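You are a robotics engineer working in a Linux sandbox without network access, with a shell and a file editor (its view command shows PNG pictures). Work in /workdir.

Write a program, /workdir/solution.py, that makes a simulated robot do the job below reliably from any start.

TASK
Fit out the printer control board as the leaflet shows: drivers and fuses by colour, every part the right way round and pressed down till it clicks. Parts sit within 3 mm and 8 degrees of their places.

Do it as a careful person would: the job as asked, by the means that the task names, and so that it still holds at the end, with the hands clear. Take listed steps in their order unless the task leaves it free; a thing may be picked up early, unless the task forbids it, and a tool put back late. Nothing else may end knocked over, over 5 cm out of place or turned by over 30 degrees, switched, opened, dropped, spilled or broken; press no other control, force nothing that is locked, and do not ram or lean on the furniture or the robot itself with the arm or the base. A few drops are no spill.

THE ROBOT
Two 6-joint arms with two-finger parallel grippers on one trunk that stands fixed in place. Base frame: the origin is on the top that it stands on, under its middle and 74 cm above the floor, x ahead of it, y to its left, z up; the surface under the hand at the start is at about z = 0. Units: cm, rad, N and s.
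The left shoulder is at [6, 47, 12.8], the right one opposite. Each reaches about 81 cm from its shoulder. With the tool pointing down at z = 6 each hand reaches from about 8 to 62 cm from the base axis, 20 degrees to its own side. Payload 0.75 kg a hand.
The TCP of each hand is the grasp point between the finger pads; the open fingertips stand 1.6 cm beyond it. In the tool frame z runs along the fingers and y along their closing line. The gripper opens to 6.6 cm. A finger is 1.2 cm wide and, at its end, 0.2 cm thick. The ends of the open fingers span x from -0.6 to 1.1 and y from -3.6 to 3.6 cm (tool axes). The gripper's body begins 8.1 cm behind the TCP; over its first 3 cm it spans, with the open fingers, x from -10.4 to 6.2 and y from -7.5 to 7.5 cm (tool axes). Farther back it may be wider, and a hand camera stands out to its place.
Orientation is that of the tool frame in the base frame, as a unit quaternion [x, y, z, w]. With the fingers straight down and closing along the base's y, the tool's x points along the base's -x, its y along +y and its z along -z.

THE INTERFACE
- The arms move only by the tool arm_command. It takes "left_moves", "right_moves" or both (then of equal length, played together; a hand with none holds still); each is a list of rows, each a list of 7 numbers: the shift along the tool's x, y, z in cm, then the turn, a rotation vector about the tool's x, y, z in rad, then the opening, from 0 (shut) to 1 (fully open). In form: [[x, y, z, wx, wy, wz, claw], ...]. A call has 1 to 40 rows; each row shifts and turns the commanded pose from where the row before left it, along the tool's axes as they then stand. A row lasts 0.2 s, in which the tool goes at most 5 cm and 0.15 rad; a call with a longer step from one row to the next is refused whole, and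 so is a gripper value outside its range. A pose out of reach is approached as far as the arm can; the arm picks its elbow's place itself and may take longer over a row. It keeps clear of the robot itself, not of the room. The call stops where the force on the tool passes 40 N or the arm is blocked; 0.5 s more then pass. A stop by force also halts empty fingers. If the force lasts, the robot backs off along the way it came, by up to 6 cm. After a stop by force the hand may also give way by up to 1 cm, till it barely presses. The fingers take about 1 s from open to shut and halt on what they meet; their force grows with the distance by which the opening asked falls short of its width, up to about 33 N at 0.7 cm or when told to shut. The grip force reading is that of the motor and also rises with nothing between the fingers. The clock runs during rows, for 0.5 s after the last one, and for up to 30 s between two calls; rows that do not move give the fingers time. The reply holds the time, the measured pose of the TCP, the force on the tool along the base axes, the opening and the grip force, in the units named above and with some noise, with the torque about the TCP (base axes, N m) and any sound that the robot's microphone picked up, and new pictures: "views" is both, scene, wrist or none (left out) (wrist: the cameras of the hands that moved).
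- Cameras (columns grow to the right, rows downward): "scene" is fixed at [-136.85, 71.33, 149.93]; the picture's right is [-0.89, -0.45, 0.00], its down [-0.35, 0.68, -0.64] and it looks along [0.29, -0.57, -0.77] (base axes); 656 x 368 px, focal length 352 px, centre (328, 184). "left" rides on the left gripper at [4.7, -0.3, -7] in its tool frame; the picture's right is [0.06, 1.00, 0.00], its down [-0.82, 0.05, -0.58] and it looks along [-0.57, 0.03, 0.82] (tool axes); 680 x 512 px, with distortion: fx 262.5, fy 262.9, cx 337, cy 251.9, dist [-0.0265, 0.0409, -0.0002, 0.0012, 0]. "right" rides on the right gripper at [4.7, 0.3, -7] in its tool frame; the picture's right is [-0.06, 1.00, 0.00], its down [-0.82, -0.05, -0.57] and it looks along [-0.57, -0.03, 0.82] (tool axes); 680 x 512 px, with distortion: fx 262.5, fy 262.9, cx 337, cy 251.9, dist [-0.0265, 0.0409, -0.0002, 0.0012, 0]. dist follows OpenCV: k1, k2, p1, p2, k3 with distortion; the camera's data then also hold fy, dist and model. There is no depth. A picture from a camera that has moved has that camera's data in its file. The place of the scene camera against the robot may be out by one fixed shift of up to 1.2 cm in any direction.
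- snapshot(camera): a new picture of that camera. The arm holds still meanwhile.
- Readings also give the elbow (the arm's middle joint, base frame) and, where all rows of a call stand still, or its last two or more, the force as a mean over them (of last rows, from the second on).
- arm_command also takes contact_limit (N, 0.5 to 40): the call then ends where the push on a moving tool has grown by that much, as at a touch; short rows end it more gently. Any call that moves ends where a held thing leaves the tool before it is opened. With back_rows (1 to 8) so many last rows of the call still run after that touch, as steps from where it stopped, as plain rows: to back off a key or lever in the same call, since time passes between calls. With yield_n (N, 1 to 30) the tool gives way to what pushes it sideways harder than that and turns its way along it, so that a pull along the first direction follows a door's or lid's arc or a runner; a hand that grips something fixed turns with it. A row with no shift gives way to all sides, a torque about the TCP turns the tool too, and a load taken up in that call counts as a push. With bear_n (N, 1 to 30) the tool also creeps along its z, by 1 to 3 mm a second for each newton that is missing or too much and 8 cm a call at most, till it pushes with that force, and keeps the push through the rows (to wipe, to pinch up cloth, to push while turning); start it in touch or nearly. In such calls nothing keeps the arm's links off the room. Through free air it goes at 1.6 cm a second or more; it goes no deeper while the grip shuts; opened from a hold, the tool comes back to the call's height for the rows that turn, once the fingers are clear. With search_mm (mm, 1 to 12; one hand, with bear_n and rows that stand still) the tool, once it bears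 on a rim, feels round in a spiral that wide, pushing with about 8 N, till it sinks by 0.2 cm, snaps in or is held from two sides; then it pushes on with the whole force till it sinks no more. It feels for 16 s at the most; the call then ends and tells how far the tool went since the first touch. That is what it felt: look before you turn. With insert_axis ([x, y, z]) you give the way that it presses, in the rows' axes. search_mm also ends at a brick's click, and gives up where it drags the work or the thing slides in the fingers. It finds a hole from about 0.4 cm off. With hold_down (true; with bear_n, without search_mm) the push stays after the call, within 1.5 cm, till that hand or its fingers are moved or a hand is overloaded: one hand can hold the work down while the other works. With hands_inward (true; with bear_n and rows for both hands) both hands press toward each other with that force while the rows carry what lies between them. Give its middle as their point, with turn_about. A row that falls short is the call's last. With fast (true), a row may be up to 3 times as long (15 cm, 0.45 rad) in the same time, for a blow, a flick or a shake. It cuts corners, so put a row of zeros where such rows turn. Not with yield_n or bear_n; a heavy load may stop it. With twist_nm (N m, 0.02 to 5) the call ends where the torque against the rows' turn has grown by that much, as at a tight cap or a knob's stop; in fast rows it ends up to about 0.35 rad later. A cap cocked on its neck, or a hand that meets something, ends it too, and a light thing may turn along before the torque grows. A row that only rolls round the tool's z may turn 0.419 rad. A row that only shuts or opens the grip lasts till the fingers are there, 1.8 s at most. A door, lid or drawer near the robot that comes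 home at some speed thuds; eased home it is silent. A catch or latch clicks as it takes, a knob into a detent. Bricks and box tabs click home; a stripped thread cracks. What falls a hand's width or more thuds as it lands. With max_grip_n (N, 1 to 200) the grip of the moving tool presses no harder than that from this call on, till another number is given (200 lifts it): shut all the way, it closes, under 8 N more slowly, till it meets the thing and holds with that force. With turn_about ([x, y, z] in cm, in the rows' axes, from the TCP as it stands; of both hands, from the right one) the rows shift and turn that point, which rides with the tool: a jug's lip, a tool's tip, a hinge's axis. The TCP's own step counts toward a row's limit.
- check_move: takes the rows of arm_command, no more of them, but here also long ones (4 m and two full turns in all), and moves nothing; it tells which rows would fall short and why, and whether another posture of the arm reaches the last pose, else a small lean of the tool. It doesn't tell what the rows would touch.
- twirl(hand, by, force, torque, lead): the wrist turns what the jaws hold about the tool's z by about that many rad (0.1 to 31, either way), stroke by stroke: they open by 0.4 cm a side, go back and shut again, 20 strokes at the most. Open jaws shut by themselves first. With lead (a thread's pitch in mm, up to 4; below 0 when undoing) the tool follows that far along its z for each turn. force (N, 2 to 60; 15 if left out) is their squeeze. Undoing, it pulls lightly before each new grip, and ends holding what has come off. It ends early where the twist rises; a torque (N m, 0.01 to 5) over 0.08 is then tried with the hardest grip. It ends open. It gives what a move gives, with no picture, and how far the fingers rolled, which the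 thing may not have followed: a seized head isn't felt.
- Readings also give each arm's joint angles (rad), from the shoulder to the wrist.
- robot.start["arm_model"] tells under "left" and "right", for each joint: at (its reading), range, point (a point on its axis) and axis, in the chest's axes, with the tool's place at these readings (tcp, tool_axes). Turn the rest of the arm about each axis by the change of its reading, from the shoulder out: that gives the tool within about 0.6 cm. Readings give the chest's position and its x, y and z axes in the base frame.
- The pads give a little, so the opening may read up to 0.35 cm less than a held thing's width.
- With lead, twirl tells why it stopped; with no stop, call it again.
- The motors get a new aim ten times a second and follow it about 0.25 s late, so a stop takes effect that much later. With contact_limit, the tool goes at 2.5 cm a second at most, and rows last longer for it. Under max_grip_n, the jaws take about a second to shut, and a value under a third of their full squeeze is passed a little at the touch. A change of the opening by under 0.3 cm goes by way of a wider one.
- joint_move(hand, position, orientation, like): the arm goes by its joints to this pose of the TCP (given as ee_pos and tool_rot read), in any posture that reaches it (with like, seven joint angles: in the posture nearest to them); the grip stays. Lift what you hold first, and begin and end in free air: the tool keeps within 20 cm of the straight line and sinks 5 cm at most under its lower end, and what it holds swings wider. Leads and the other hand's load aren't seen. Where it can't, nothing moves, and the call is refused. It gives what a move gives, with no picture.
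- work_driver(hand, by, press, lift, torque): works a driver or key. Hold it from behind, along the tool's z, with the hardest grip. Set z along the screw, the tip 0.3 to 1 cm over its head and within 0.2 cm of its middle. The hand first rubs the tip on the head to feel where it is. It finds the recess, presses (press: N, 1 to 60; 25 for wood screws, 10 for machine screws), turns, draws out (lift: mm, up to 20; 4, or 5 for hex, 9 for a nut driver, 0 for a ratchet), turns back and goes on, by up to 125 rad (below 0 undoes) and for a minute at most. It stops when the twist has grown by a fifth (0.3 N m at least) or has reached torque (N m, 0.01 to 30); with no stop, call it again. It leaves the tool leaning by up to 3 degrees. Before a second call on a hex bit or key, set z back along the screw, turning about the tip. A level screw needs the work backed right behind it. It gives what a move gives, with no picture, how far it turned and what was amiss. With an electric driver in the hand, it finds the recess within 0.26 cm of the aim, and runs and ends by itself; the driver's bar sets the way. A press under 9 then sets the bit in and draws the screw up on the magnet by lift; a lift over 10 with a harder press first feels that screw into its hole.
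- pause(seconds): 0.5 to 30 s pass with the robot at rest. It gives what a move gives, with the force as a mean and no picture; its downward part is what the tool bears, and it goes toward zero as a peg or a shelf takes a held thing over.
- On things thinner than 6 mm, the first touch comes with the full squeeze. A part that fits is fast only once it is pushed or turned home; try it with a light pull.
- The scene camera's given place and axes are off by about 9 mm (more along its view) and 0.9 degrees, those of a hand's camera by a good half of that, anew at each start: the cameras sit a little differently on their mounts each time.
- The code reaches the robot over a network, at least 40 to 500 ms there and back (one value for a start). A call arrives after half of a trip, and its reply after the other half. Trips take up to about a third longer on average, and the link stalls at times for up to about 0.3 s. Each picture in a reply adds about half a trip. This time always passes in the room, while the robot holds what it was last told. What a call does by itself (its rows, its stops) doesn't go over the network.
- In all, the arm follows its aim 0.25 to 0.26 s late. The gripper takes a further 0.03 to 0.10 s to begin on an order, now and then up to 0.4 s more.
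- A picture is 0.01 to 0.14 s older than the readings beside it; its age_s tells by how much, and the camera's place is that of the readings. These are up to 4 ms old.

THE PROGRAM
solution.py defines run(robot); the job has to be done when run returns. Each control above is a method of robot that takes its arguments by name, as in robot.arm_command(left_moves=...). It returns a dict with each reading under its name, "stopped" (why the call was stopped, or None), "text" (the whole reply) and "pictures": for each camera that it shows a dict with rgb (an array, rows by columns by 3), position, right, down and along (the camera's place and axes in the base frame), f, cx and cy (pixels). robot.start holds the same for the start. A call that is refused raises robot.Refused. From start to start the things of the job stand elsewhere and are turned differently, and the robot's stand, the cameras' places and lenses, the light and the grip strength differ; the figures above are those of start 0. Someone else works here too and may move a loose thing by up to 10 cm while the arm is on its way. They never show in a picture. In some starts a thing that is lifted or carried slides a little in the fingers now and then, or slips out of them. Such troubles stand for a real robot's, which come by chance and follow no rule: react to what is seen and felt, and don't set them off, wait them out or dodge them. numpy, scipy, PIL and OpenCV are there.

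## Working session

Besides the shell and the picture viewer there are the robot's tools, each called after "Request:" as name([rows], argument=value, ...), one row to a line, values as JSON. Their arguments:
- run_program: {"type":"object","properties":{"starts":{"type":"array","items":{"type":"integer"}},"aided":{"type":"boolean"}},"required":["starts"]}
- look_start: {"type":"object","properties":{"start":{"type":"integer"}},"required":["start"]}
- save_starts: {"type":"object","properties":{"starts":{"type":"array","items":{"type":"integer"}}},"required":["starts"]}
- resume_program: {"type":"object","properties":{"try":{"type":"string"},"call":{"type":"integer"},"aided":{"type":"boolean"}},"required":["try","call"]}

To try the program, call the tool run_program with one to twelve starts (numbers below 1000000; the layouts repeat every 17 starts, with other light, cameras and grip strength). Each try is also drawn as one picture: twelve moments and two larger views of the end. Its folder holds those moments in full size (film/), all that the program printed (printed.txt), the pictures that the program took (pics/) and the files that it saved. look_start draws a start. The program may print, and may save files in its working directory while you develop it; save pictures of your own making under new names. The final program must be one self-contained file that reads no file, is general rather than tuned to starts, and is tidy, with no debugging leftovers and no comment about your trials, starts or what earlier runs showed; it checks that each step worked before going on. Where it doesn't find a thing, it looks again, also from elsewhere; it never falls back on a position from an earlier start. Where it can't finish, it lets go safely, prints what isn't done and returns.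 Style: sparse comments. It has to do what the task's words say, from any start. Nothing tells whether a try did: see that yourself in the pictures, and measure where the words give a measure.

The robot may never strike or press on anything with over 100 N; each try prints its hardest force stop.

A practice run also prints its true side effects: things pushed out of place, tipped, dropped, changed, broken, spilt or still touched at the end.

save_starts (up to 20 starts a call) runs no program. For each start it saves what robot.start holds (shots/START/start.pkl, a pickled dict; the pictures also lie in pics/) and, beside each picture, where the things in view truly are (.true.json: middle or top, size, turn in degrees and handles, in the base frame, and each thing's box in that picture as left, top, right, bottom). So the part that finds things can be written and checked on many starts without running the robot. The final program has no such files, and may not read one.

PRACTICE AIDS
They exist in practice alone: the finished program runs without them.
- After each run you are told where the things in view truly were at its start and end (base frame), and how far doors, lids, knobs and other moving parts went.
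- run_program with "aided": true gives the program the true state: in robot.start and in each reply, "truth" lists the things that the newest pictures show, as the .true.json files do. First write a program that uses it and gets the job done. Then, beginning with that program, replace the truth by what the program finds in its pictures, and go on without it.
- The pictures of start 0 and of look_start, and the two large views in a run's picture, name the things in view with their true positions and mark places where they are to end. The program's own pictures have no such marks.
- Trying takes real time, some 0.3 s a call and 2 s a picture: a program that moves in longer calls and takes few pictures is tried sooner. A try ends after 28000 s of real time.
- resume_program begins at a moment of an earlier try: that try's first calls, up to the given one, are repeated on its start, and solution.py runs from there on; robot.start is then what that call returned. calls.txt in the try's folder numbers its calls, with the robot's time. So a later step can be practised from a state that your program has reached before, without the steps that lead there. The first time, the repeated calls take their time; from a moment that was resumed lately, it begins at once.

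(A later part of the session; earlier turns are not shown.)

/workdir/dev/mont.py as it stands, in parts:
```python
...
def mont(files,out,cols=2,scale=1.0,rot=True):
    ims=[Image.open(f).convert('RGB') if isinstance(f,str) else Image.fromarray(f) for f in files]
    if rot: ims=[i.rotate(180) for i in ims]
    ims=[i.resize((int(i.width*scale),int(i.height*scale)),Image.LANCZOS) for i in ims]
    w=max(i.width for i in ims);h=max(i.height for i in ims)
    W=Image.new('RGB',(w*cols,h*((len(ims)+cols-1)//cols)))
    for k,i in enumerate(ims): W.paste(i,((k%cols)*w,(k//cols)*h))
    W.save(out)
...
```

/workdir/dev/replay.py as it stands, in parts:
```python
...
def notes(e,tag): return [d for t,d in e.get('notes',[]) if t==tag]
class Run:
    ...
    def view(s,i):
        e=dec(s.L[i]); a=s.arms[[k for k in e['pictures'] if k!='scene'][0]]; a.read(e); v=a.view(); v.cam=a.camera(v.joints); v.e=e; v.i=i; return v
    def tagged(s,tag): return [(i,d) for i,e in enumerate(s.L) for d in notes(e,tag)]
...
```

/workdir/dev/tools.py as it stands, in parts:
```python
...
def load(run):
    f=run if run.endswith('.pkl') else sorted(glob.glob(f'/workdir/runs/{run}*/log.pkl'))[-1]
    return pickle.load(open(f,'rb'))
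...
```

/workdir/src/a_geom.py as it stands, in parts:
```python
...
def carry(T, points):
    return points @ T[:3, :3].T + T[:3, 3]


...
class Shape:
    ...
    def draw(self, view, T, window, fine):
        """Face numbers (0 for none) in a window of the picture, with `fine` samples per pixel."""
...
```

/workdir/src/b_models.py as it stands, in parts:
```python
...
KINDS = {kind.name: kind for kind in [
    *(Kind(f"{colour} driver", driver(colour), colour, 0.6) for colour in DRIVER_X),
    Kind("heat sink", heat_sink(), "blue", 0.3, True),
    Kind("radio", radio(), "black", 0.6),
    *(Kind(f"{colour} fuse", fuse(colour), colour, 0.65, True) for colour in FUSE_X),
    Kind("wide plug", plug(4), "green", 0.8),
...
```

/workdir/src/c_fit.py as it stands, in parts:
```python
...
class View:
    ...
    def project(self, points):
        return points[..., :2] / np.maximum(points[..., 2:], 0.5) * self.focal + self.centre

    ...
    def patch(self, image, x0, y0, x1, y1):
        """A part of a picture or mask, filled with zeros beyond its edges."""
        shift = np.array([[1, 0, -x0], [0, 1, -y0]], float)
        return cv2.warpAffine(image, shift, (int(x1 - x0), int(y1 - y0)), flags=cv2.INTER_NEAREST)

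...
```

Request:
run_program(starts=[0,2,4,12], aided=true)

```text
start 0: the program ran to its end; ended at 248 s after 118 calls; force stops 3, the hardest at 51 N; side effects: none; picture: runs/012_start0/film.png
truly, at the start (base frame, cm): purple motor driver middle [31.4, 22.4, 0.6], turned 54.0 degrees; red motor driver middle [42.1, -1.6, 0.6], turned -96.0 degrees; yellow motor driver middle [42.4, 23.0, 0.6], turned 6.0 degrees; pink motor driver middle [30.6, 6.0, 0.6], turned -95.0 degrees; blue fuse middle [27.0, -15.3, 1.7], turned -154.0 degrees; narrow terminal plug middle [40.2, -37.9, 1.2], turned -37.0 degrees; radio module middle [32.3, -34.1, 0.8], turned -179.0 degrees; memory card middle [26.6, 16.8, 2.2], turned -96.0 degrees; memory stick middle [26.0, 11.4, 2.9], turned -96.0 degrees; heat sink middle [42.0, 3.3, 0.8], turned 69.0 degrees; heat sink middle [32.6, -29.9, 0.8], turned 82.0 degrees; heat sink middle [43.7, -32.3, 0.8], turned 65.0 degrees; driver holder middle [31.9, 13.6, 0.9], turned -96.0 degrees; fuse holder middle [19.2, -26.3, 0.7], turned -97.0 degrees; retaining cap middle [38.2, 25.5, 0.8], turned -90.0 degrees; drive yoke middle [24.7, 24.8, 1.2], turned -90.0 degrees
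truly, at the end (base frame, cm): purple motor driver middle [32.1, -1.0, 2.2], turned -91.0 degrees; red motor driver middle [42.1, -1.6, 0.6], turned -96.0 degrees; yellow motor driver middle [42.4, 23.0, 0.6], turned 6.0 degrees; pink motor driver middle [30.6, 6.0, 0.6], turned -95.0 degrees; blue fuse middle [27.0, -15.3, 1.7], turned -154.0 degrees; narrow terminal plug middle [40.2, -37.9, 1.2], turned -37.0 degrees; relay middle [13.2, -11.4, 1.5], turned -131.0 degrees; radio module middle [32.3, -34.1, 0.8], turned -179.0 degrees; memory card middle [27.2, 16.6, 2.2], turned -97.0 degrees; memory stick middle [28.4, -0.9, 3.7], turned -90.0 degrees; heat sink middle [42.0, 3.3, 0.8], turned 69.0 degrees; heat sink middle [32.1, -1.0, 3.2], turned 90.0 degrees; heat sink middle [32.6, -29.9, 0.8], turned 82.0 degrees; heat sink middle [43.7, -32.3, 0.8], turned 65.0 degrees; fuse holder middle [19.2, -26.3, 0.7], turned -97.0 degrees; large gear middle [24.2, 33.0, 0.8], turned -90.0 degrees
[26.2, 11.4, 5.4], -97.0, 1, [3.2, 7.7])
hover [ 0.   0.4 -0.1 -0.5 -0.8 -0.4] {}
board [ 0.4  0.4 -0.4 -0.  -0.6  0.1]
above [ 2.1 -1.1 13.6  0.3 -0.5 -0.1] [ 1.8 -3.   4.1] 0.74 {}
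down [ 1.3 -0.9 11.2 -0.6 -0.5  0.1] [ 3.4 -8.3 18.8] 0.74 {}
bear8 [ 0.3 -0.2  7.2 -0.3 -0.2  0.1] [ 0.9 -3.8  9.4] 0.74 {}
bear16 [ 0.5 -0.4  1.5 -0.6 -0.4  0.1] [ 2.4 -4.8 20.4] 0.74 {'heard': 'snap'}
bear25 [ 0.8 -2.4  1.  -1.3 -0.6  0.1] [ 1.4 -2.8 28.4] 0.75 {}

open [  0.6   1.5 -21.   -0.1   0.4   0.1] [ 1.4 -2.7  4.7] 1.64 {}
end [-1.4  0.9  5.5 -2.6  2.   1.6] ([28.4, -0.9, 3.7], -90.0, 2, [1.5, 6.0]) [28.91 -0.82  3.69]
== card [26.6, 16.8, 2.2] 0
right cost 4.0 tip [-0.21  0.    2.22] dir [-0.5   0.   -0.87] w 0.2 1.3 1.0
pre [-1.3  3.2 -0.2  1.   2.5 -1.7] 0.00
grip miss 0.94 0.01 23.2 [  1.2  -6.4 -18.2  -0.9   1.5   0.6] {}
inhand [ -6.1   0.1  -0.5   0.4 -13.8  -0.6] 0.01 {} ([27.2, 16.6, 2.2], -97.0, 1, [0.6, 3.8])
hover [ 0.   0.1  0.   0.4 -0.3 -0.3] {}
board [-0.3  0.2 -0.2  0.2  0.  -0.1]
above [-0.9 -1.  13.8 -0.   0.5  0.1] [-0.9 -0.5 -4.7] 0.01 {}
down [-0.2  1.1  7.2  0.3  0.2  0.5] [ -7.3 -12.7  33.6] 0.01 {}
bear8 [-0.2  1.1  7.2  0.3  0.2  0.5] [-1.8 -4.4 15.1] 0.01 {}
bear16 [-0.2  1.1  7.2  0.3  0.2  0.5] [-3.  -4.6 21.6] 0.01 {}
bear25 [-0.2  1.1  7.2  0.4  0.2  0.5] [ -7.2 -10.4  29.1] 0.01 {}
, 1.0]]
open [-0.2  1.2  7.3  0.4  0.   1. ] [2.4 3.1 0.4] 0.01 {}
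end [ 0.3  2.8  2.7  2.3  0.4 -7.7] ([27.2, 16.6, 2.2], -97.0, 1, [0.6, 3.8]) [ 29.12 -15.44   3.08]
== blue fuse [27.0, -15.3, 1.7] 0
STOP stopped in row 6 (right hand): the arm was blocked (hand on something outside); the commanded pose is now the measured one
right cost 2.4 tip [0.   0.   1.04] dir [ 0.  0. -1.] w 0.48 1.18 1.28
STOP stopped in row 7 (right hand): the arm was blocked (hand on something outside); the commanded pose is now the measured one
pre [ 0.  0.  0.  0. -0. -0.] 0.00
grip miss 2.72 0.01 0.1 [ 21.8 -11.2   5.8   4.2   2.  -33.4] {'stops so far': '5, the hardest at 45 N'}
inhand [ 0.  0.  0. -0.  0. -0.] 0.01 {'stopped': 'stopped in row 4 (right hand): the force on the tool passed its limit at 51 N (the readings are from after the stop); the commanded pose is now the measured one', 'stops so far': '6, the hardest at 51 N', 'stopped in row 4 (right hand)': 'the force on the tool passed its limit at 51 N (the readings are from after the stop); the commanded pose is now the measured one'} ([27.0, -15.3, 1.7], -154.0, 0, [0.7, 2.6])
lost
calls 119 pics 46 real 366 cpu 14

start 2: the program ran to its end; ended at 215 s after 106 calls; force stops 0; side effects: none; picture: runs/012_start2/film.png
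truly, at the start (base frame, cm): purple motor driver middle [24.4, 25.9, 0.6], turned 135.0 degrees; red motor driver middle [38.0, 2.2, 0.6], turned 167.0 degrees; yellow motor driver middle [38.5, 17.6, 0.6], turned 25.0 degrees; pink motor driver middle [26.3, 13.6, 1.2], turned -90.0 degrees; brown fuse middle [25.2, -17.1, 0.9], turned -69.0 degrees; blue fuse middle [25.3, -0.7, 1.7], turned 62.0 degrees; wide terminal plug middle [39.3, -2.1, 1.2], turned -51.0 degrees; relay middle [36.3, -7.2, 1.5], turned 19.0 degrees; radio module middle [26.0, -35.9, 0.8], turned 77.0 degrees; heat sink middle [41.1, 11.2, 0.8], turned 42.0 degrees; heat sink middle [30.7, -32.3, 0.8], turned -65.0 degrees; heat sink middle [33.8, 3.7, 0.8], turned -112.0 degrees; driver holder middle [26.7, 16.0, 0.9], turned -90.0 degrees; leaflet middle [53.9, -13.8, 13.3], turned -88.0 degrees; fuse holder middle [29.2, -22.3, 0.7], turned -91.0 degrees; retaining cap middle [33.2, 30.5, 0.8], turned -90.0 degrees
truly, at the end (base frame, cm): purple motor driver middle [24.4, 25.9, 0.6], turned 135.0 degrees; red motor driver middle [27.1, 0.7, 2.2], turned -91.0 degrees; pink motor driver middle [26.3, 13.6, 1.2], turned -90.0 degrees; brown fuse middle [25.2, -17.1, 0.9], turned -69.0 degrees; blue fuse middle [25.3, -0.7, 1.7], turned 62.0 degrees; wide terminal plug middle [39.3, -2.1, 1.2], turned -51.0 degrees; relay middle [20.1, -11.9, 2.9], turned 90.0 degrees; radio module middle [27.3, -10.6, 2.2], turned -91.0 degrees; memory stick middle [21.1, 13.2, 2.9], turned -90.0 degrees; heat sink middle [27.1, 0.8, 3.3], turned -92.0 degrees; heat sink middle [41.1, 11.2, 0.8], turned 42.0 degrees; heat sink middle [30.7, -32.3, 0.8], turned -65.0 degrees; heat sink middle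 [33.8, 3.7, 0.8], turned -112.0 degrees; fuse holder middle [29.2, -22.3, 0.7], turned -91.0 degrees; idler gear middle [26.4, 32.5, 0.8], turned -90.0 degrees; small gear middle [25.7, 39.5, 0.8], turned -90.0 degrees
0.2 -0.   0.3] 0.71
grip miss 0.04 1.83 33.5 [-0.3  0.4 -1.5  0.3 -0.2 -0.5] {}
inhand [-1.1  0.  -0.8  0.3 -4.6 -0.3] 1.83 {} ([12.1, 14.1, 3.4], -170.0, 0, [2.6, 4.2])
hover [-0.8  0.  -0.2 -0.2 -2.8  0.3] {}
board [-0.5 -0.2 -0.1  0.3 -0.  -0.1]
above [ 0.2 -0.1  5.1 -0.1  0.3  0. ] [-1.9  3.1  3.7] 1.83 {}
down [-0.2 -1.4  3.6 -0.3 -0.1  0.1] [ 4.5 -8.8 13.8] 1.82 {}
bear8 [-0.6 -1.4  3.6 -0.3 -0.1  0.1] [ 0.1 -1.9 10.1] 1.82 {}
bear16 [-0.6 -1.7  2.7 -0.6 -0.3  0.2] [ 1.9 -0.5 17.2] 1.82 {}
bear25 [-1.3 -2.   1.1 -1.  -0.6  0.2] [ 0.1  0.7 29.2] 1.83 {}

open [-1.1 -1.3  2.3 -0.9 -0.5  0.2] [-2.8  4.8 -1.5] 2.72 {}
end [ 0.7  0.8  3.5  0.8 -2.9 -2.4] ([27.1, 0.8, 3.3], -92.0, 0, [2.5, 4.1]) [27.63  1.    3.05]
== radio [26.0, -35.9, 0.8] 0
right cost 3.6 tip [0.   0.   0.62] dir [ 0.  0. -1.] w 2.58 3.68 3.38
pre [-0.  -0.8  0.5 -1.   5.   0.3] 0.59
grip miss 0.06 2.48 33.0 [ 0.5  0.3  0.2 -0.1  0.1  0.1] {}
inhand [ 2.1 -0.  -0.6 -0.5  5.4  0.7] 2.48 {} ([26.2, -35.8, 3.3], 77.0, 0, [2.5, 4.0])
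hover [ 0.2  0.1 -0.3 -0.7  0.3 -0.8] {}
board [ 0.4 -0.6 -0.2 -0.3  0.4 -0.2]
above [-0.2 -0.1  7.9 -0.1  1.1  0.1] [-4.7 -9.1 -0.9] 2.48 {}
down [ 0.6  1.8  4.1  0.4  0.1 -0.1] [ 1.  -1.  13.3] 2.48 {}
bear8 [ 0.6  1.6  3.9  0.3  0.1 -0.1] [ 0.2 -1.  10.7] 2.48 {}
bear16 [ 0.4  0.7 -0.3  0.4 -0.  -0.2] [-0.3 -2.7 13.6] 2.48 {'heard': 'snap'}
bear25 [ 0.4  1.1 -4.5  0.9 -0.4 -0.3] [-2.2 -7.5 25.4] 2.49 {}
, 1.0]]
open [ 0.6  5.  -6.   1.6 -0.7 -0.2] [-1.3 -3.  22.6] 3.45 {}
end [ 0.7  1.1 -0.   4.1 -1.4 -1.1] ([27.3, -10.6, 2.2], -91.0, 2, [1.4, 3.0]) [ 28.01 -10.43   2.21]
== relay [36.3, -7.2, 1.5] 0
right cost 2.2 tip [0.   0.   1.82] dir [ 0.  0. -1.] w 1.99 3.09 2.79
pre [-0.  -0.2 -0.3 -1.  -1.4 -0. ] 0.64
grip miss 0.09 1.89 33.1 [-1.1  0.6 -0.6 -0.7  0.4  0.2] {}
inhand [-0.3  0.1  3.3 -0.3  4.8  0.3] 1.89 {} ([36.3, -7.1, 3.9], 19.0, 1, [2.4, 5.4])
hover [ 0.  -0.3 -1.  -0.  -2.4  0.5] {}
board [ 0.1 -1.2  1.9 -0.5  0.2 -0.2]
above [-0.   0.7  8.  -0.6 -0.1 -0.1] [-4.2 -8.2 -1.5] 1.89 {}
down [ 0.9  1.3  2.6  0.3 -0.2 -0. ] [1.  3.8 7.4] 1.89 {}
bear8 [ 0.8  1.5  1.2  0.5 -0.2 -0.1] [-0.8  1.3 11.7] 1.89 {}
bear16 [ 0.7  1.7 -3.   0.7 -0.3 -0.1] [-1.5 -1.9 21.7] 1.89 {'heard': 'snap'}
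bear25 [ 0.9  2.7 -3.8  1.1 -0.4 -0.1] [-1.9 -3.9 28.6] 1.9 {}
, 1.0]]
open [  0.8   0.7 -15.1   0.2  -0.2  -0. ] [1.  0.1 4.3] 2.8 {}
end [ 0.2  1.5 -2.8 -0.9  0.3  0.1] ([20.1, -11.9, 2.9], 90.0, 0, [1.5, 4.4]) [ 20.79 -11.74   3.14]
calls 107 pics 43 real 335 cpu 13

start 4: the program ran to its end; ended at 247 s after 111 calls; force stops 2, the hardest at 46 N; side effects: none; picture: runs/012_start4/film.png
truly, at the start (base frame, cm): purple motor driver middle [25.9, 24.8, 0.6], turned -91.0 degrees; red motor driver middle [41.1, 0.1, 0.6], turned 87.0 degrees; yellow motor driver middle [36.2, 25.2, 0.6], turned 41.0 degrees; pink motor driver middle [31.3, 13.6, 1.2], turned -90.0 degrees; wide terminal plug middle [41.5, -11.2, 1.2], turned 60.0 degrees; narrow terminal plug middle [36.1, -35.0, 1.2], turned 5.0 degrees; relay middle [18.1, 5.3, 1.5], turned -45.0 degrees; radio module middle [27.6, -17.1, 0.8], turned -87.0 degrees; memory card middle [26.1, 18.6, 2.2], turned -90.0 degrees; memory stick middle [26.1, 13.2, 2.9], turned -90.0 degrees; heat sink middle [43.1, 22.0, 0.8], turned -41.0 degrees; heat sink middle [44.3, 13.1, 0.8], turned 82.0 degrees; fuse holder middle [31.7, -23.3, 0.7], turned -90.0 degrees; leaflet middle [57.2, -14.1, 13.3], turned -99.0 degrees; driver holder middle [31.7, 16.0, 0.9], turned -90.0 degrees; drive yoke middle [24.7, 29.8, 1.2], turned -90.0 degrees
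truly, at the end (base frame, cm): red motor driver middle [41.1, 0.1, 0.6], turned 87.0 degrees; brown fuse middle [25.7, -2.6, 1.7], turned 104.0 degrees; red fuse middle [25.0, -6.6, 2.4], turned 90.0 degrees; blue fuse middle [9.4, -11.8, 0.3], turned 28.0 degrees; wide terminal plug middle [24.6, 3.4, 3.2], turned -89.0 degrees; narrow terminal plug middle [24.7, -0.7, 2.6], turned -89.0 degrees; relay middle [18.1, 5.3, 1.5], turned -45.0 degrees; radio module middle [27.6, -17.1, 0.8], turned -87.0 degrees; memory stick middle [26.1, 13.2, 2.9], turned -90.0 degrees; heat sink middle [16.7, -8.1, 0.8], turned 68.0 degrees; heat sink middle [11.5, -21.7, 0.8], turned -31.0 degrees; driver holder middle [31.7, 16.0, 0.9], turned -90.0 degrees; large gear middle [24.2, 38.0, 0.8], turned -90.0 degrees; fuse holder middle [31.7, -23.3, 0.7], turned -90.0 degrees; bearing bridge middle [36.0, 55.3, 1.6], turned -90.0 degrees; leaflet middle [57.2, -14.1, 13.3], turned -99.0 degrees
-1.] w 3.028 4.128 3.8280000000000003
pre [-0.1  0.3 -0.2  0.6  0.6  0.7] 0.65
grip miss 0.14 2.93 32.8 [-0.4 -0.8 -0.2 -0.1  0.7  0.1] {'stops so far': '2, the hardest at 46 N'}
inhand [-0.2 -0.2  3.3  0.2  3.6 -0. ] 2.93 {'stops so far': '2, the hardest at 46 N'} ([41.4, -11.3, 3.7], 60.0, 0, [2.6, 4.9])
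hover [ 0.5 -0.  -2.3  0.2 -2.   0.2] {'stops so far': '2, the hardest at 46 N'}
board [-0.4 -0.1 -1.1 -0.2 -0.1 -0.1]
above [-0.4 -1.9  7.3 -0.2  0.4  0.3] [ -6.1 -15.9  -2.2] 2.93 {'stops so far': '2, the hardest at 46 N'}
down [-0.7  0.9  5.5  0.2 -0.   0.5] [-1.1 -5.9  8.1] 2.93 {'stops so far': '2, the hardest at 46 N'}
bear8 [-0.6  1.   5.2  0.2 -0.1  0.5] [-1.3 -2.1 13.6] 2.93 {'stops so far': '2, the hardest at 46 N'}
bear16 [-0.6  1.1  5.1  0.3 -0.1  0.6] [-0.4 -2.2 19.1] 2.93 {'stops so far': '2, the hardest at 46 N'}
bear25 [-0.3  1.1  4.9  0.5 -0.2  0.8] [ -5.  -14.3  27.6] 2.93 {'stops so far': '2, the hardest at 46 N'}
stops so far: 2, the hardest at 46 N
open [-0.1  1.7  4.7  0.7 -0.3  0.9] [0.4 2.9 1. ] 3.84 {'stops so far': '2, the hardest at 46 N'}
end [  0.1  -3.8  -0.9 -11.4   6.6 -12.1] ([24.6, 3.4, 3.2], -89.0, 20, [1.5, 4.8]) [24.79  3.61  2.53]
== narrow plug [36.1, -35.0, 1.2] 0
right cost 2.1 tip [ 0.   -0.02  1.2 ] dir [ 0.  0. -1.] w 1.514 2.614 2.314
pre [ 0.4 -0.4 -0.2 -0.6 -0.5  0.4] 0.71
grip miss 0.05 1.43 32.7 [-0.9 -0.2 -1.4 -0.2  0.1 -0.1] {'stops so far': '2, the hardest at 46 N'}
inhand [-1.7 -0.1  1.1  0.2 -1.4  0.6] 1.43 {'stops so far': '2, the hardest at 46 N'} ([35.9, -35.0, 3.7], 4.0, 0, [2.5, 4.8])
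hover [ 1.3 -0.1 -3.2  0.2 -1.4  0.1] {'stops so far': '2, the hardest at 46 N'}
board [-0.5  0.2 -0.7 -0.1 -0.5 -0. ]
above [-0.3  0.6  8.1  0.5  0.7  0.3] [1.5 2.6 4.7] 1.43 {'stops so far': '2, the hardest at 46 N'}
down [-0.2  0.9  7.2  0.3 -0.1 -0. ] [ 1.7  2.3 15. ] 1.43 {'stops so far': '2, the hardest at 46 N'}
bear8 [-0.2  0.8  7.1  0.3 -0.1 -0. ] [-3.  -7.1 11.1] 1.43 {'stops so far': '2, the hardest at 46 N'}
bear16 [-0.2  0.7  6.9  0.3 -0.2  0. ] [-1.3 -3.2 20. ] 1.43 {'stops so far': '2, the hardest at 46 N'}
bear25 [-0.1  0.3  0.7  0.3 -0.2  0. ] [-0.9 -3.6 20.8] 1.43 {'heard': 'snap', 'stops so far': '2, the hardest at 46 N'}
heard: snap
stops so far: 2, the hardest at 46 N
open [-0.1  0.9  0.8  0.5 -0.3  0.1] [2.5 5.2 1.2] 2.31 {'stops so far': '2, the hardest at 46 N'}
end [-2.3  0.3 -0.9 -0.3 10.2  0.9] ([24.7, -0.7, 2.6], -89.0, 0, [1.5, 3.8]) [24.76 -0.76  2.57]
calls 112 pics 43 real 357 cpu 14

start 12: the program ran to its end; ended at 193 s after 80 calls; force stops 2, the hardest at 47 N; side effects: none; picture: runs/012_start12/film.png
truly, at the start (base frame, cm): purple motor driver middle [28.1, 21.0, 1.2], turned -117.0 degrees; red motor driver middle [42.5, 5.3, 0.6], turned 94.0 degrees; yellow motor driver middle [35.2, 15.0, 0.9], turned -100.0 degrees; pink motor driver middle [20.5, 13.9, 0.6], turned 27.0 degrees; brown fuse middle [26.4, -32.3, 0.3], turned 128.0 degrees; wide terminal plug middle [41.2, -8.5, 1.2], turned 86.0 degrees; radio module middle [24.3, -7.6, 1.5], turned -55.0 degrees; memory card middle [23.5, 23.5, 2.2], turned -117.0 degrees; heat sink middle [42.9, 10.2, 0.8], turned -88.0 degrees; heat sink middle [35.9, -3.8, 0.8], turned -98.0 degrees; heat sink middle [39.5, -14.3, 0.8], turned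 75.0 degrees; heat sink middle [35.2, 4.1, 0.8], turned 156.0 degrees; retaining cap middle [33.2, 30.5, 0.8], turned -90.0 degrees; driver holder middle [27.4, 18.7, 0.9], turned -117.0 degrees; idler gear middle [26.4, 32.5, 0.8], turned -90.0 degrees; fuse holder middle [26.7, -23.3, 0.7], turned -90.0 degrees
truly, at the end (base frame, cm): purple motor driver middle [27.3, 3.7, 3.5], turned -93.0 degrees; red motor driver middle [42.5, 5.3, 0.6], turned 94.0 degrees; pink motor driver middle [20.5, 13.9, 0.6], turned 27.0 degrees; brown fuse middle [26.4, -32.3, 0.3], turned 128.0 degrees; blue fuse middle [12.1, -11.4, 0.3], turned 178.0 degrees; wide terminal plug middle [41.2, -8.5, 1.2], turned 86.0 degrees; relay middle [22.3, -11.8, 2.8], turned -174.0 degrees; radio module middle [24.3, -7.7, 1.5], turned -55.0 degrees; memory card middle [22.3, 4.1, 4.9], turned -93.0 degrees; memory stick middle [22.0, -1.3, 5.5], turned -93.0 degrees; heat sink middle [42.9, 10.2, 0.8], turned -88.0 degrees; heat sink middle [35.8, -3.8, 0.8], turned -98.0 degrees; heat sink middle [39.5, -14.3, 0.8], turned 75.0 degrees; heat sink middle [35.5, 3.7, 0.8], turned 155.0 degrees; fuse holder middle [26.7, -23.3, 0.7], turned -90.0 degrees; driver holder middle [27.6, 1.3, 3.1], turned -93.0 degrees
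11.4 -0.9 -0.7 -0.2] [ 1.9 -3.7 13.4] 1.87 {'stops so far': '1, the hardest at 46 N'}
bear16 [ 2.6 -7.1 11.5 -1.3 -1.  -0.2] [ 0.7 -3.2 17.9] 1.87 {'stops so far': '1, the hardest at 46 N'}
bear25 [ 4.7 -9.8 11.6 -2.2 -1.4 -0. ] [-0.4 -1.5 27.6] 1.87 {'stops so far': '1, the hardest at 46 N'}
stops so far: 1, the hardest at 46 N
open [  4.9 -12.7  12.   -2.9  -1.6   0. ] [-2.6  3.4 22.6] 2.39 {'stops so far': '1, the hardest at 46 N'}
end [-4.4  0.2  3.6 15.  28.9 -3.5] ([27.3, 3.7, 3.5], -93.0, 5, [2.8, 4.1]) [27.55  3.66  1.92]
== radio [24.3, -7.6, 1.5] 1
right cost 5.7 tip [-0.25  0.    0.89] dir [-0.13  0.   -0.99] w 1.57 2.67 2.37
pre [ 0.  -0.1  0.8  1.5  1.   1.6] 0.47
grip miss 0.12 1.48 32.8 [-0.9  0.5  0.2  0.5  0.4  0.1] {'stops so far': '1, the hardest at 46 N'}
inhand [-3.   0.2  6.4  1.5 -9.   0.7] 0.0 {'stopped': 'stopped in row 4 (right hand): the held thing left the tool; the commanded pose is now the measured one', 'stops so far': '1, the hardest at 46 N', 'stopped in row 4 (right hand)': 'the held thing left the tool; the commanded pose is now the measured one'} ([24.3, -7.7, 1.5], -55.0, 1, [0.8, 2.3])
lost
== blue fuse [12.1, -11.4, 0.3] 90
no plan
== relay [14.9, -17.3, 0.8] 90
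right cost 6.3 tip [0.   0.06 1.76] dir [ 0.    0.79 -0.61] w 1.54 2.64 2.34
pre [  1.3   5.7  -5.    2.3  -2.2 -11. ] 0.43
grip miss 0.27 1.91 32.5 [ 2.1 -0.5  3.7 -1.3  2.5  1.3] {'stops so far': '2, the hardest at 47 N'}
inhand [-3.9  0.9  3.7  1.9  6.4  3.2] 1.91 {'stops so far': '2, the hardest at 47 N'} ([14.8, -17.3, 1.0], 2.0, 88, [0.0, 1.9])
hover [-3.   1.1  3.3  0.9 -1.8 -1.9] {'stops so far': '2, the hardest at 47 N'}
board [-0.3  0.2  0.9 -0.2  0.3  0. ]
above [-0.   0.3  9.4 -0.1 -0.6 -0. ] [ 1.  -7.1  2.4] 1.91 {'stops so far': '2, the hardest at 47 N'}
down [-0.6  1.  -0.4  0.2 -0.1  0.3] [-0.6  2.   5.3] 1.91 {'stops so far': '2, the hardest at 47 N'}
bear8 [ 8.8  2.1 -8.3  0.3 -0.4  0.7] [-4.  -0.4 11. ] 1.91 {'stops so far': '2, the hardest at 47 N'}
bear16 [11.4  4.8 -8.9  0.5 -0.7  1.6] [-8.2 -3.4 17.7] 1.91 {'stops so far': '2, the hardest at 47 N'}
bear25 [15.9  7.2 -9.8  0.6 -1.1  2.3] [-10.5  -7.4  27.6] 1.9 {'stops so far': '2, the hardest at 47 N'}
, 1.0]]
stops so far: 2, the hardest at 47 N
open [ 21.9   2.9 -21.4   0.5  -0.2   0.7] [-4.6 -1.6  8. ] 2.36 {'stops so far': '2, the hardest at 47 N'}
end [-0.3  0.2 -0.6 -0.5  3.2  1.8] ([22.3, -11.8, 2.8], -174.0, 47, [1.1, 4.4]) [ 20.16 -12.22   3.03]
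calls 81 pics 37 real 294 cpu 16
```

```bash
cd /workdir; cat tmp/top.txt | head -7; sed -e "s/, *'stops so far': '[^']*'//; s/'stops so far': '[^']*'//" runs/012_start0/printed.txt | head -36 | cut -c1-170; sed -e "s/'stops so far': '[^']*'//" runs/012_start4/printed.txt | head -26| cut -c1-220;  sed -e "s/'stops so far': '[^']*'//" runs/012_start12/printed.txt | head -10| cut -c1-220; head -15 runs/012_start2/printed.txt | cut -c1-170
```

```text
  PID USER      PR  NI    VIRT    RES    SHR S  %CPU  %MEM     TIME+ COMMAND
    1 root      10 -10   65348  13128  10048 S   0.0   0.3   0:17.48 process_a+
    2 root      20   0       0      0      0 S   0.0   0.0   0:00.00 kthreadd
    3 root      20   0       0      0      0 S   0.0   0.0   0:00.00 pool_work+
    4 root       0 -20       0      0      0 I   0.0   0.0   0:00.00 kworker/R+
    5 root       0 -20       0      0      0 I   0.0   0.0   0:00.00 kworker/R+
  PID USER      PR  NI    VIRT    RES    SHR S  %CPU  %MEM     TIME+ COMMAND
board [ 29.12  -8.46 -89.79] 7 [0.9 0.9 0.7 0.7 0.9 0.9 0.9 0.5 0.7 0.9 0.8 0.6 0.8 0.6]
== purple driver [31.4, 22.4, 0.6] 0
left cost 2.8 tip [0.   0.   0.56] dir [ 0.  0. -1.] w 1.54 2.64 2.34
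pre [ 0.1 -0.2  0.2  0.3 -0.1 -0.2] 0.49
grip miss 0.13 1.46 32.5 [ 0.5 -0.5 -2.2 -0.1 -0.4  0.4] {}
inhand [ 1.6 -0.2  0.2  0.8  7.2 -0.8] 1.46 {} ([31.4, 22.3, 3.1], 54.0, 0, [2.5, 3.6])
hover [-0.1  0.  -0.6 -0.  -7.1  0.4] {}
board [ 0.5  0.2  0.1 -0.   0.4 -0.1]
above [ 0.4  0.4  7.3 -0.  -0.6  0.2] [ 12.4 -22.3  -1.8] 1.46 {}
down [ 0.2  0.1  2.2  0.  -0.2  0.1] [-2.2  4.3  8. ] 1.47 {}
bear8 [ 0.4 -0.4  2.2 -0.1 -0.2  0.1] [ 1.  -3.3 13.6] 1.47 {}
bear16 [ 0.5 -0.4  2.2 -0.3 -0.3  0.2] [ 0.6 -1.5 20.3] 1.47 {}
bear25 [ 0.4 -0.4  2.3 -0.6 -0.5  0.2] [-2.7  3.2 28.4] 1.49 {}

open [ 0.5 -5.2  3.  -1.6 -0.9  0.2] [-6.   9.6 22.1] 2.44 {}
end [-0.3 -0.6  1.4 -1.4  1.9  0.3] ([32.1, -1.0, 2.2], -90.0, 0, [1.6, 2.7]) [32.55 -0.93  2.04]
== sink purple [8.5, 5.9, 0.8] 0
left cost 2.6 tip [ 0.   -0.07  0.54] dir [ 0.   -0.26 -0.97] w 1.91 3.01 2.71
pre [ 0.2 -0.3  0.6  0.2 -0.8  0. ] 0.61
grip miss 0.06 1.81 33.2 [-0.2 -0.3 -0.9 -0.  -0.1  0.3] {}
inhand [-0.2 -0.  -0.5  0.3 -0.4 -0.1] 1.81 {} ([8.4, 6.1, 3.3], -96.0, 0, [2.5, 4.1])
hover [-0.1  0.1 -0.1 -0.3 -1.  -0.6] {}
board [-0.2  0.5  0.8  0.4 -0.7  0.4]
above [ 0.  -0.6  3.   0.5 -1.5  0.1] [0.6 0.3 2.7] 1.81 {}
down [ 0.5 -0.5  0.5 -0.  -0.3 -0.1] [ 2.3 -7.6  4.7] 1.81 {'heard': 'snap'}
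bear8 [ 1.  -1.  -0.7 -0.3 -0.4 -0.1] [-2.8  0.  13.9] 1.81 {}
bear16 [ 1.3 -1.3 -0.9 -0.4 -0.4 -0.2] [-7.3  8.3 20.2] 1.81 {}
bear25 [ 1.9 -1.8 -1.1 -0.6 -0.6 -0.2] [-7.8  8.  28.6] 1.82 {}

open [  4.   -2.8 -11.9  -0.5  -0.6  -0.4] [-4.7  6.8 14.4] 2.9 {}
end [ 0.2 -0.5  1.  -0.9  2.7 -0.7] ([32.1, -1.0, 3.2], 90.0, 0, [2.4, 4.0]) [32.46 -0.89  3.14]
== stick [26.0, 11.4, 2.9] 0
left cost 2.2 tip [0.   0.   3.53] dir [ 0.  0. -1.] w 0.81 1.9100000000000001 1.61
pre [-0.2 -0.1  0.1 -0.6  0.7 -0.9] 0.68
grip miss 0.12 0.74 32.3 [ 0.4  0.9  0.2  0.3  0.2 -0.4] {}
inhand [ 0.5  0.6  0.2 -1.   0.7 -0.2] 0.74 {} ([26.2, 11.4, 5.4], -97.0, 1, [3.2, 7.7])
board [ 28.84  -3.6  -90.15] 6 [0.2 0.7 0.6 0.8 0.9 0.8 0.8 0.9 0.5 0.8 0.7 0.8 1.  0.9]
== brown fuse [17.3, -23.6, 0.3] 90
right cost 6.3 tip [-0.1   0.    0.99] dir [ 0.71  0.   -0.71] w 1.88 2.98 2.6799999999999997
pre [-0.1 -0.1 -1.4 -0.5 -0.9 -0.7] 0.00
grip miss 0.20 1.8 32.7 [ 2.7  2.2  1.4 -0.3 -0.6 -0.6] {}
inhand [ 0.1  0.1  0.6 -0.4 -0.1  0.5] 1.79 {} ([17.3, -23.9, 2.1], -175.0, 90, [1.8, 2.4])
hover [ 0.3 -0.1 -0.5  0.6  3.4 -0.4] {}
board [ 0.1  0.1 -0.8 -0.1 -0.4 -0.4]
above [ 0.1 -0.3  6.8  1.3  0.9  0.5] [-2.1 -3.7  2.3] 1.79 {}
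down [ 1.9  2.5  5.6  1.  -0.2 -0.2] [ -6.3 -13.9   7.9] 1.79 {}
bear8 [ 2.1  4.6  4.9  1.  -0.2 -0.2] [ -6.2 -12.    8.9] 1.79 {}
bear16 [ 4.4 18.1 -1.4  1.5 -0.3 -0.4] [ -5.2 -10.8  11.3] 1.79 {}
bear25 [ 6.1 27.3 -3.8  2.1 -0.9 -0.1] [ 2.2 -1.   1. ] 1.79 {'stopped': 'stopped in row 5 (right hand): the force on the tool passed its limit at 46 N (the readings are from after the stop); the commanded pose is now th
, 1.0]]
stops so far: 1, the hardest at 46 N
stopped in row 5 (right hand): the force on the tool passed its limit at 46 N (the readings are from after the stop); the commanded pose is now the measured one
open [ 6.4 27.5 -3.4  2.2 -0.8 -0.2] [ 0.2  1.4 -0.6] 2.67 {}
end [ 0.3 -5.5  3.8  3.6  1.4  2.8] ([25.7, -2.6, 1.7], 104.0, 90, [1.5, 2.0]) [25.04 -4.18  2.35]
== red fuse [12.2, -17.2, 0.3] 90
right cost 7.5 tip [-0.24  0.    1.13] dir [ 0.71  0.   -0.71] w 1.88 2.98 2.6799999999999997
pre [ 0.7 -0.4  0.4  0.1 -1.1  0.2] 0.50
grip miss 0.06 1.77 32.5 [ 1.1  0.2 -1.  -0.1  0.1 -0.5] {}
inhand [-0.2 -0.1 -0.2  0.2  0.6 -0.6] 1.77 {} ([12.3, -17.3, 2.7], -8.0, 89, [2.5, 3.0])
hover [-0.2  0.   0.2  0.1 -0.4 -0.2] {}
board [ 0.1 -0.3  0.1 -0.  -0.2 -0.1]
above [-0.5 -0.4  6.5 -0.4 -0.2 -0.3] [0.4 1.2 3.5] 1.77 {}
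board [ 23.81  -3.86 -90.19] 6 [0.4 0.2 0.5 0.9 0.8 0.9 0.9 0.2 0.9 0.9 0.6 0.9 0.9 0.8]
== purple driver [28.1, 21.0, 1.2] 0
left cost 3.2 tip [0.   0.   0.56] dir [ 0.  0. -1.] w 1.54 2.64 2.34
pre [ 0.1  0.4  0.7  1.3 -0.3 -0.5] 0.62
grip miss 0.13 1.86 33.2 [-0.9  0.4 -2.3  0.3  0.1 -0.1] {}
inhand [ 0.3  0.1  0.8  0.1  4.5 -0.9] 1.86 {} ([28.1, 21.0, 3.6], -117.0, 0, [3.0, 4.1])
hover [-1.3  0.1  0.3 -0.8 -3.   0.9] {}
board [ 3.1  0.2 -1.1 -0.2  0.8 -0.9]
above [-0.  -3.  11.5  0.1 -0.1 -0.1] [-6.3  5.6 25.1] 1.86 {}
down [ 0.3 -3.1 11.2 -0.1 -0.4 -0.1] [-0.2 -0.3  0.7] 1.86 {'stopped': 'stopped in row 4 (left hand): the force on the tool passed its limit at 46 N (the readings are from after the stop); the commanded pose is now the m
board [ 24.31  -3.2  -89.57] 4 [0.4 0.9 0.9 0.8 0.8 0.8 0.4 0.3 0.8 0.1 0.3 0.7 0.9]
== red driver [38.0, 2.2, 0.6] 0
left cost 2.8 tip [0.   0.04 0.51] dir [ 0.    0.13 -0.99] w 1.54 2.64 2.34
pre [ 0.5 -0.1 -0.4 -0.6  0.1 -0.9] 0.56
grip miss 0.04 1.46 33.3 [ 0.6  0.6 -1.4  0.1  0.1  0.1] {}
inhand [-1.   0.2 -0.5 -0.8  0.  -0.9] 1.46 {} ([38.1, 2.2, 3.0], 167.0, 0, [2.5, 3.6])
hover [ 0.3  0.  -0.4 -0.7  0.4  0.3] {}
board [-0.4 -0.4 -0.1  0.3  0.   0.1]
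above [ 0.6 -0.7  8.1  0.6 -1.1 -0. ] [-4.6 11.4 -1.1] 1.46 {}
down [ 2.3 -1.4  5.7 -0.3 -0.3 -0.2] [ 0.7 -6.1 12.8] 1.46 {}
bear8 [ 2.9 -1.4  5.6 -0.4 -0.3 -0.1] [ 2.3 -6.3 10.2] 1.46 {}
bear16 [ 3.9 -2.   5.5 -0.9 -0.5 -0.2] [-1.5 -0.2 19.8] 1.46 {}
bear25 [ 5.6 -2.3  4.1 -1.3 -0.7 -0.2] [-4.7  9.4 27.2] 1.47 {}

open [ 6.3 -2.6  4.5 -1.4 -0.7 -0.2] [ 3.4 -8.2  2.2] 2.35 {}
```

```bash
cd /workdir; for n in 0 2 4 12; do cp runs/012_start$n/log.pkl data/012_start$n.pkl; done; cat > tmp/a.py <<'E'
from replay import *
A=[];b=[]
for n in(0,2,4,12):
    L=load(f'/workdir/data/012_start{n}.pkl')
    for p,e in zip(L[1:],L[2:]): A.append([1,len(e['pictures']),min(e['time_s']-p['time_s'],9)]); b.append(e['real'])
print(np.linalg.lstsq(np.array(A),np.array(b),rcond=None)[0])
L=load(f'/workdir/data/012_start2.pkl')
for i,e in enumerate(L):
    for d in notes(e,'settle'): print(i,d['left'],(d['miss']*[10,10,10,57,57,57]).round(1),(d['bias']*1e3).round(0),d['way'].round(1),e['left_force'][2],e['right_force'][2])
E
./py tmp/a.py
```

```text
[0.484 1.092 1.024]
27 4 [ 0.8  0.5  0.2 -0.  -0.1 -0.1] [-2.  2. -6. -1.  5. -4.] [-1.  1.  1.  1. -1. -1.] 4.2 0.3
28 3 [-0.3 -0.2  0.5 -0.  -0.1 -0.1] [-1.  2. -5. -1.  5. -6.] [-1.   1.   1.   1.  -0.9 -1. ] 4.1 0.4
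32 4 [-0.2 -0.6  1.3  0.   0.  -0.4] [ 1.  2. -4. -5.  4.  2.] [ 1.  1.  1. -1. -1.  1.] 2.9 -0.5
33 3 [ 1.1  0.3  1.2 -0.2  0.6  0.1] [-2.  2. -4. -3.  3.  0.] [ 1.  1.  1. -1. -1.  1.] 3.6 -0.4
34 2 [ 1.1  0.2  1.4 -0.2  0.6  0.1] [-2.  2. -4. -9.  3.  5.] [ 1.   1.   0.9 -1.  -1.   1. ] 3.7 -0.5
35 1 [ 0.3 -0.2  2.5 -0.5  1.1 -0.4] [-4. -1. -4. -3.  2. -5.] [ 1.  1.  1. -1. -1.  1.] 1.0 0.5
36 0 [-0.6  0.7 -0.6 -0.6  1.1  0. ] [-4. -1. -1. -3.  2. -2.] [ 1.   0.9 -1.  -0.9  1.  -1. ] -1.1 0.2
47 4 [-0.7  0.3 -0.4 -0.3  0.2  0.5] [-0. -3.  4.  1. -1. -1.] [ 1.  1.  1. -1. -1.  1.] 4.4 -0.2
48 3 [ 0.2 -0.1  0.8 -0.3  0.2  0.5] [-1. -4.  3.  1.  2.  6.] [ 1.  1.  1. -1. -1.  1.] 4.1 0.3
52 4 [ 0.7  0.6 -0.6  0.  -0.1 -0. ] [-1. -2.  7. -2. -5.  2.] [-1.  1. -1.  1.  1. -1.] 0.1 -0.9
53 3 [ 0.3  0.4 -0.7  0.  -0.2 -0. ] [-1. -2.  8. -4. -6.  2.] [-1.  1. -1.  1.  1. -1.] 2.5 0.9
54 2 [-0.2  0.1 -0.6  0.1 -0.3 -0. ] [-1. -0.  8. -4. -5.  2.] [-1.   1.  -1.   0.7  1.  -1. ] 3.7 -0.7
66 4 [ 1.2  0.3 -0.5  0.  -0.1 -0.1] [ 8. 10. -3. -5. -7. 12.] [-1.  1. -1.  1.  1. -1.] 0.8 1.1
67 3 [-0.1 -0.5 -0.7 -0.  -0.  -0.1] [ 7. 13. -3. -5. -7. 12.] [-1.  1. -1.  1.  1. -1.] 1.3 -1.4
71 4 [-0.7  0.8  2.4  0.5  0.1  0.1] [ -1.   4.   4.   3. -10.   0.] [-1.  1.  1.  1. -1.  1.] 0.4 4.2
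72 3 [-0.8  0.   3.  -0.3 -0.7  0.4] [ 3.  4.  1. -2. -4.  2.] [-1.  1.  1.  1. -1. -1.] 0.4 5.5
73 2 [-0.6  1.2  1.   0.1 -1.1  0.1] [ 5.  4. -3. -0. -1.  1.] [-1.  1. -1.  1.  1. -1.] 0.7 -1.3
74 1 [-0.   0.4 -0.4  0.2 -1.1 -0.1] [ 2.  4. -0.  6. -6. -3.] [-1.   0.9 -1.   1.   1.  -1. ] -1.0 -0.5
75 0 [ 0.1  0.1 -0.5  0.1 -1.1 -0.1] [ 2.  5. -1.  7. -6. -3.] [-1.  1. -1.  1.  1. -1.] 0.1 -0.9
86 4 [-0.9  0.5 -0.7  0.2 -0.4 -0.1] [ 2.  1.  3. -5. -7.  8.] [ 1.  1.  1. -1. -1.  1.] -0.1 3.9
87 3 [ 0.9 -0.5  1.3  0.1 -0.3 -0.2] [ 0.  1. -1. -5. -2.  8.] [ 1.   1.   1.  -0.9 -1.   1. ] 0.0 4.2
88 2 [ 0.7  0.2  3.2  0.2 -0.1  0.3] [ 0.  1. -8. -7.  5.  2.] [ 0.9  1.   1.  -1.  -1.   1. ] 0.0 3.0
89 1 [-1.3 -0.5 -1.5  0.5  0.2  0.1] [ 0.  1. -2. -1.  2. -2.] [ 0.6  0.9 -1.  -1.   1.  -1. ] -0.1 -0.9
90 0 [ 0.8 -0.2  0.7  0.8 -0.4 -0.2] [ 0. -1.  0. -3. -1.  3.] [ 0.3  1.  -1.   1.   1.  -1. ] -0.1 -0.6
94 4 [-1.9  0.6  1.3 -0.1  0.2  0.3] [ 1.  0. -3.  2.  1. -0.] [ 1.  1. -1. -1.  1.  1.] -0.5 -1.4
95 3 [ 0.9  0.3  0.8  0.3  0.2 -0.1] [-2.  0. -5.  4.  2. -3.] [ 1.   0.9 -1.  -1.   1.   1. ] 0.1 -2.1
96 2 [ 0.5 -0.6 -0.4  0.3  0.2 -0.1] [-2.  0. -3.  0.  1. -0.] [ 1.   0.9 -1.  -1.   1.   1. ] -0.2 -1.8
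97 1 [ 0.4 -0.8  0.5  0.3  0.2 -0.2] [-2. -2. -2. -3.  2.  4.] [ 0.9  1.  -1.  -1.   1.   1. ] 0.6 0.3
98 0 [ 0.1 -0.9  0.7  0.6  0.1  0.1] [-2. -5.  0. -6.  3.  4.] [ 1.  1. -1. -1.  1.  1.] 0.9 -1.5
```

```bash
cd /workdir; cat >> dev/replay.py <<'E'
def fitpic(v,shape,T,r=55,scale=2,gain=1.3,more=()):
    x,y=v.project(carry(T,shape.middle)); x=np.clip(x,r,680-r); y=np.clip(y,r,512-r)
    im=np.clip(v.patch(v.rgb,int(x-r),int(y-r),int(x+r),int(y+r))*gain,0,255).astype(np.uint8); im=cv2.resize(im,None,fx=scale,fy=scale,interpolation=cv2.INTER_CUBIC)
    win=(int(x-r),int(y-r),int(x-r)+2*r,int(y-r)+2*r); im=im[:2*r*scale,:2*r*scale]
    for s,t in [(shape,T),*more]:
        g=s.group[s.draw(v,t,win,scale)][:im.shape[0],:im.shape[1]]; e=(g!=np.roll(g,1,0))|(g!=np.roll(g,1,1)); im[e]=(im[e]*.4+np.array([255,0,255])*.6).astype(np.uint8)
    return im
E
cat > tmp/a.py <<'E'
from replay import *
ims=[]
for n in(0,2,4):
    r=Run(f'/workdir/data/012_start{n}.pkl'); F=r.tagged('fit')
    for k,(i,d) in enumerate(F[:20]):
        if k%5: ims.append(fitpic(r.view(i),KINDS[d['kind']].shape,d['T'],58))
mont(ims,'tmp/m.png',8)
E
./py tmp/a.py
```

```text
(no output)
```

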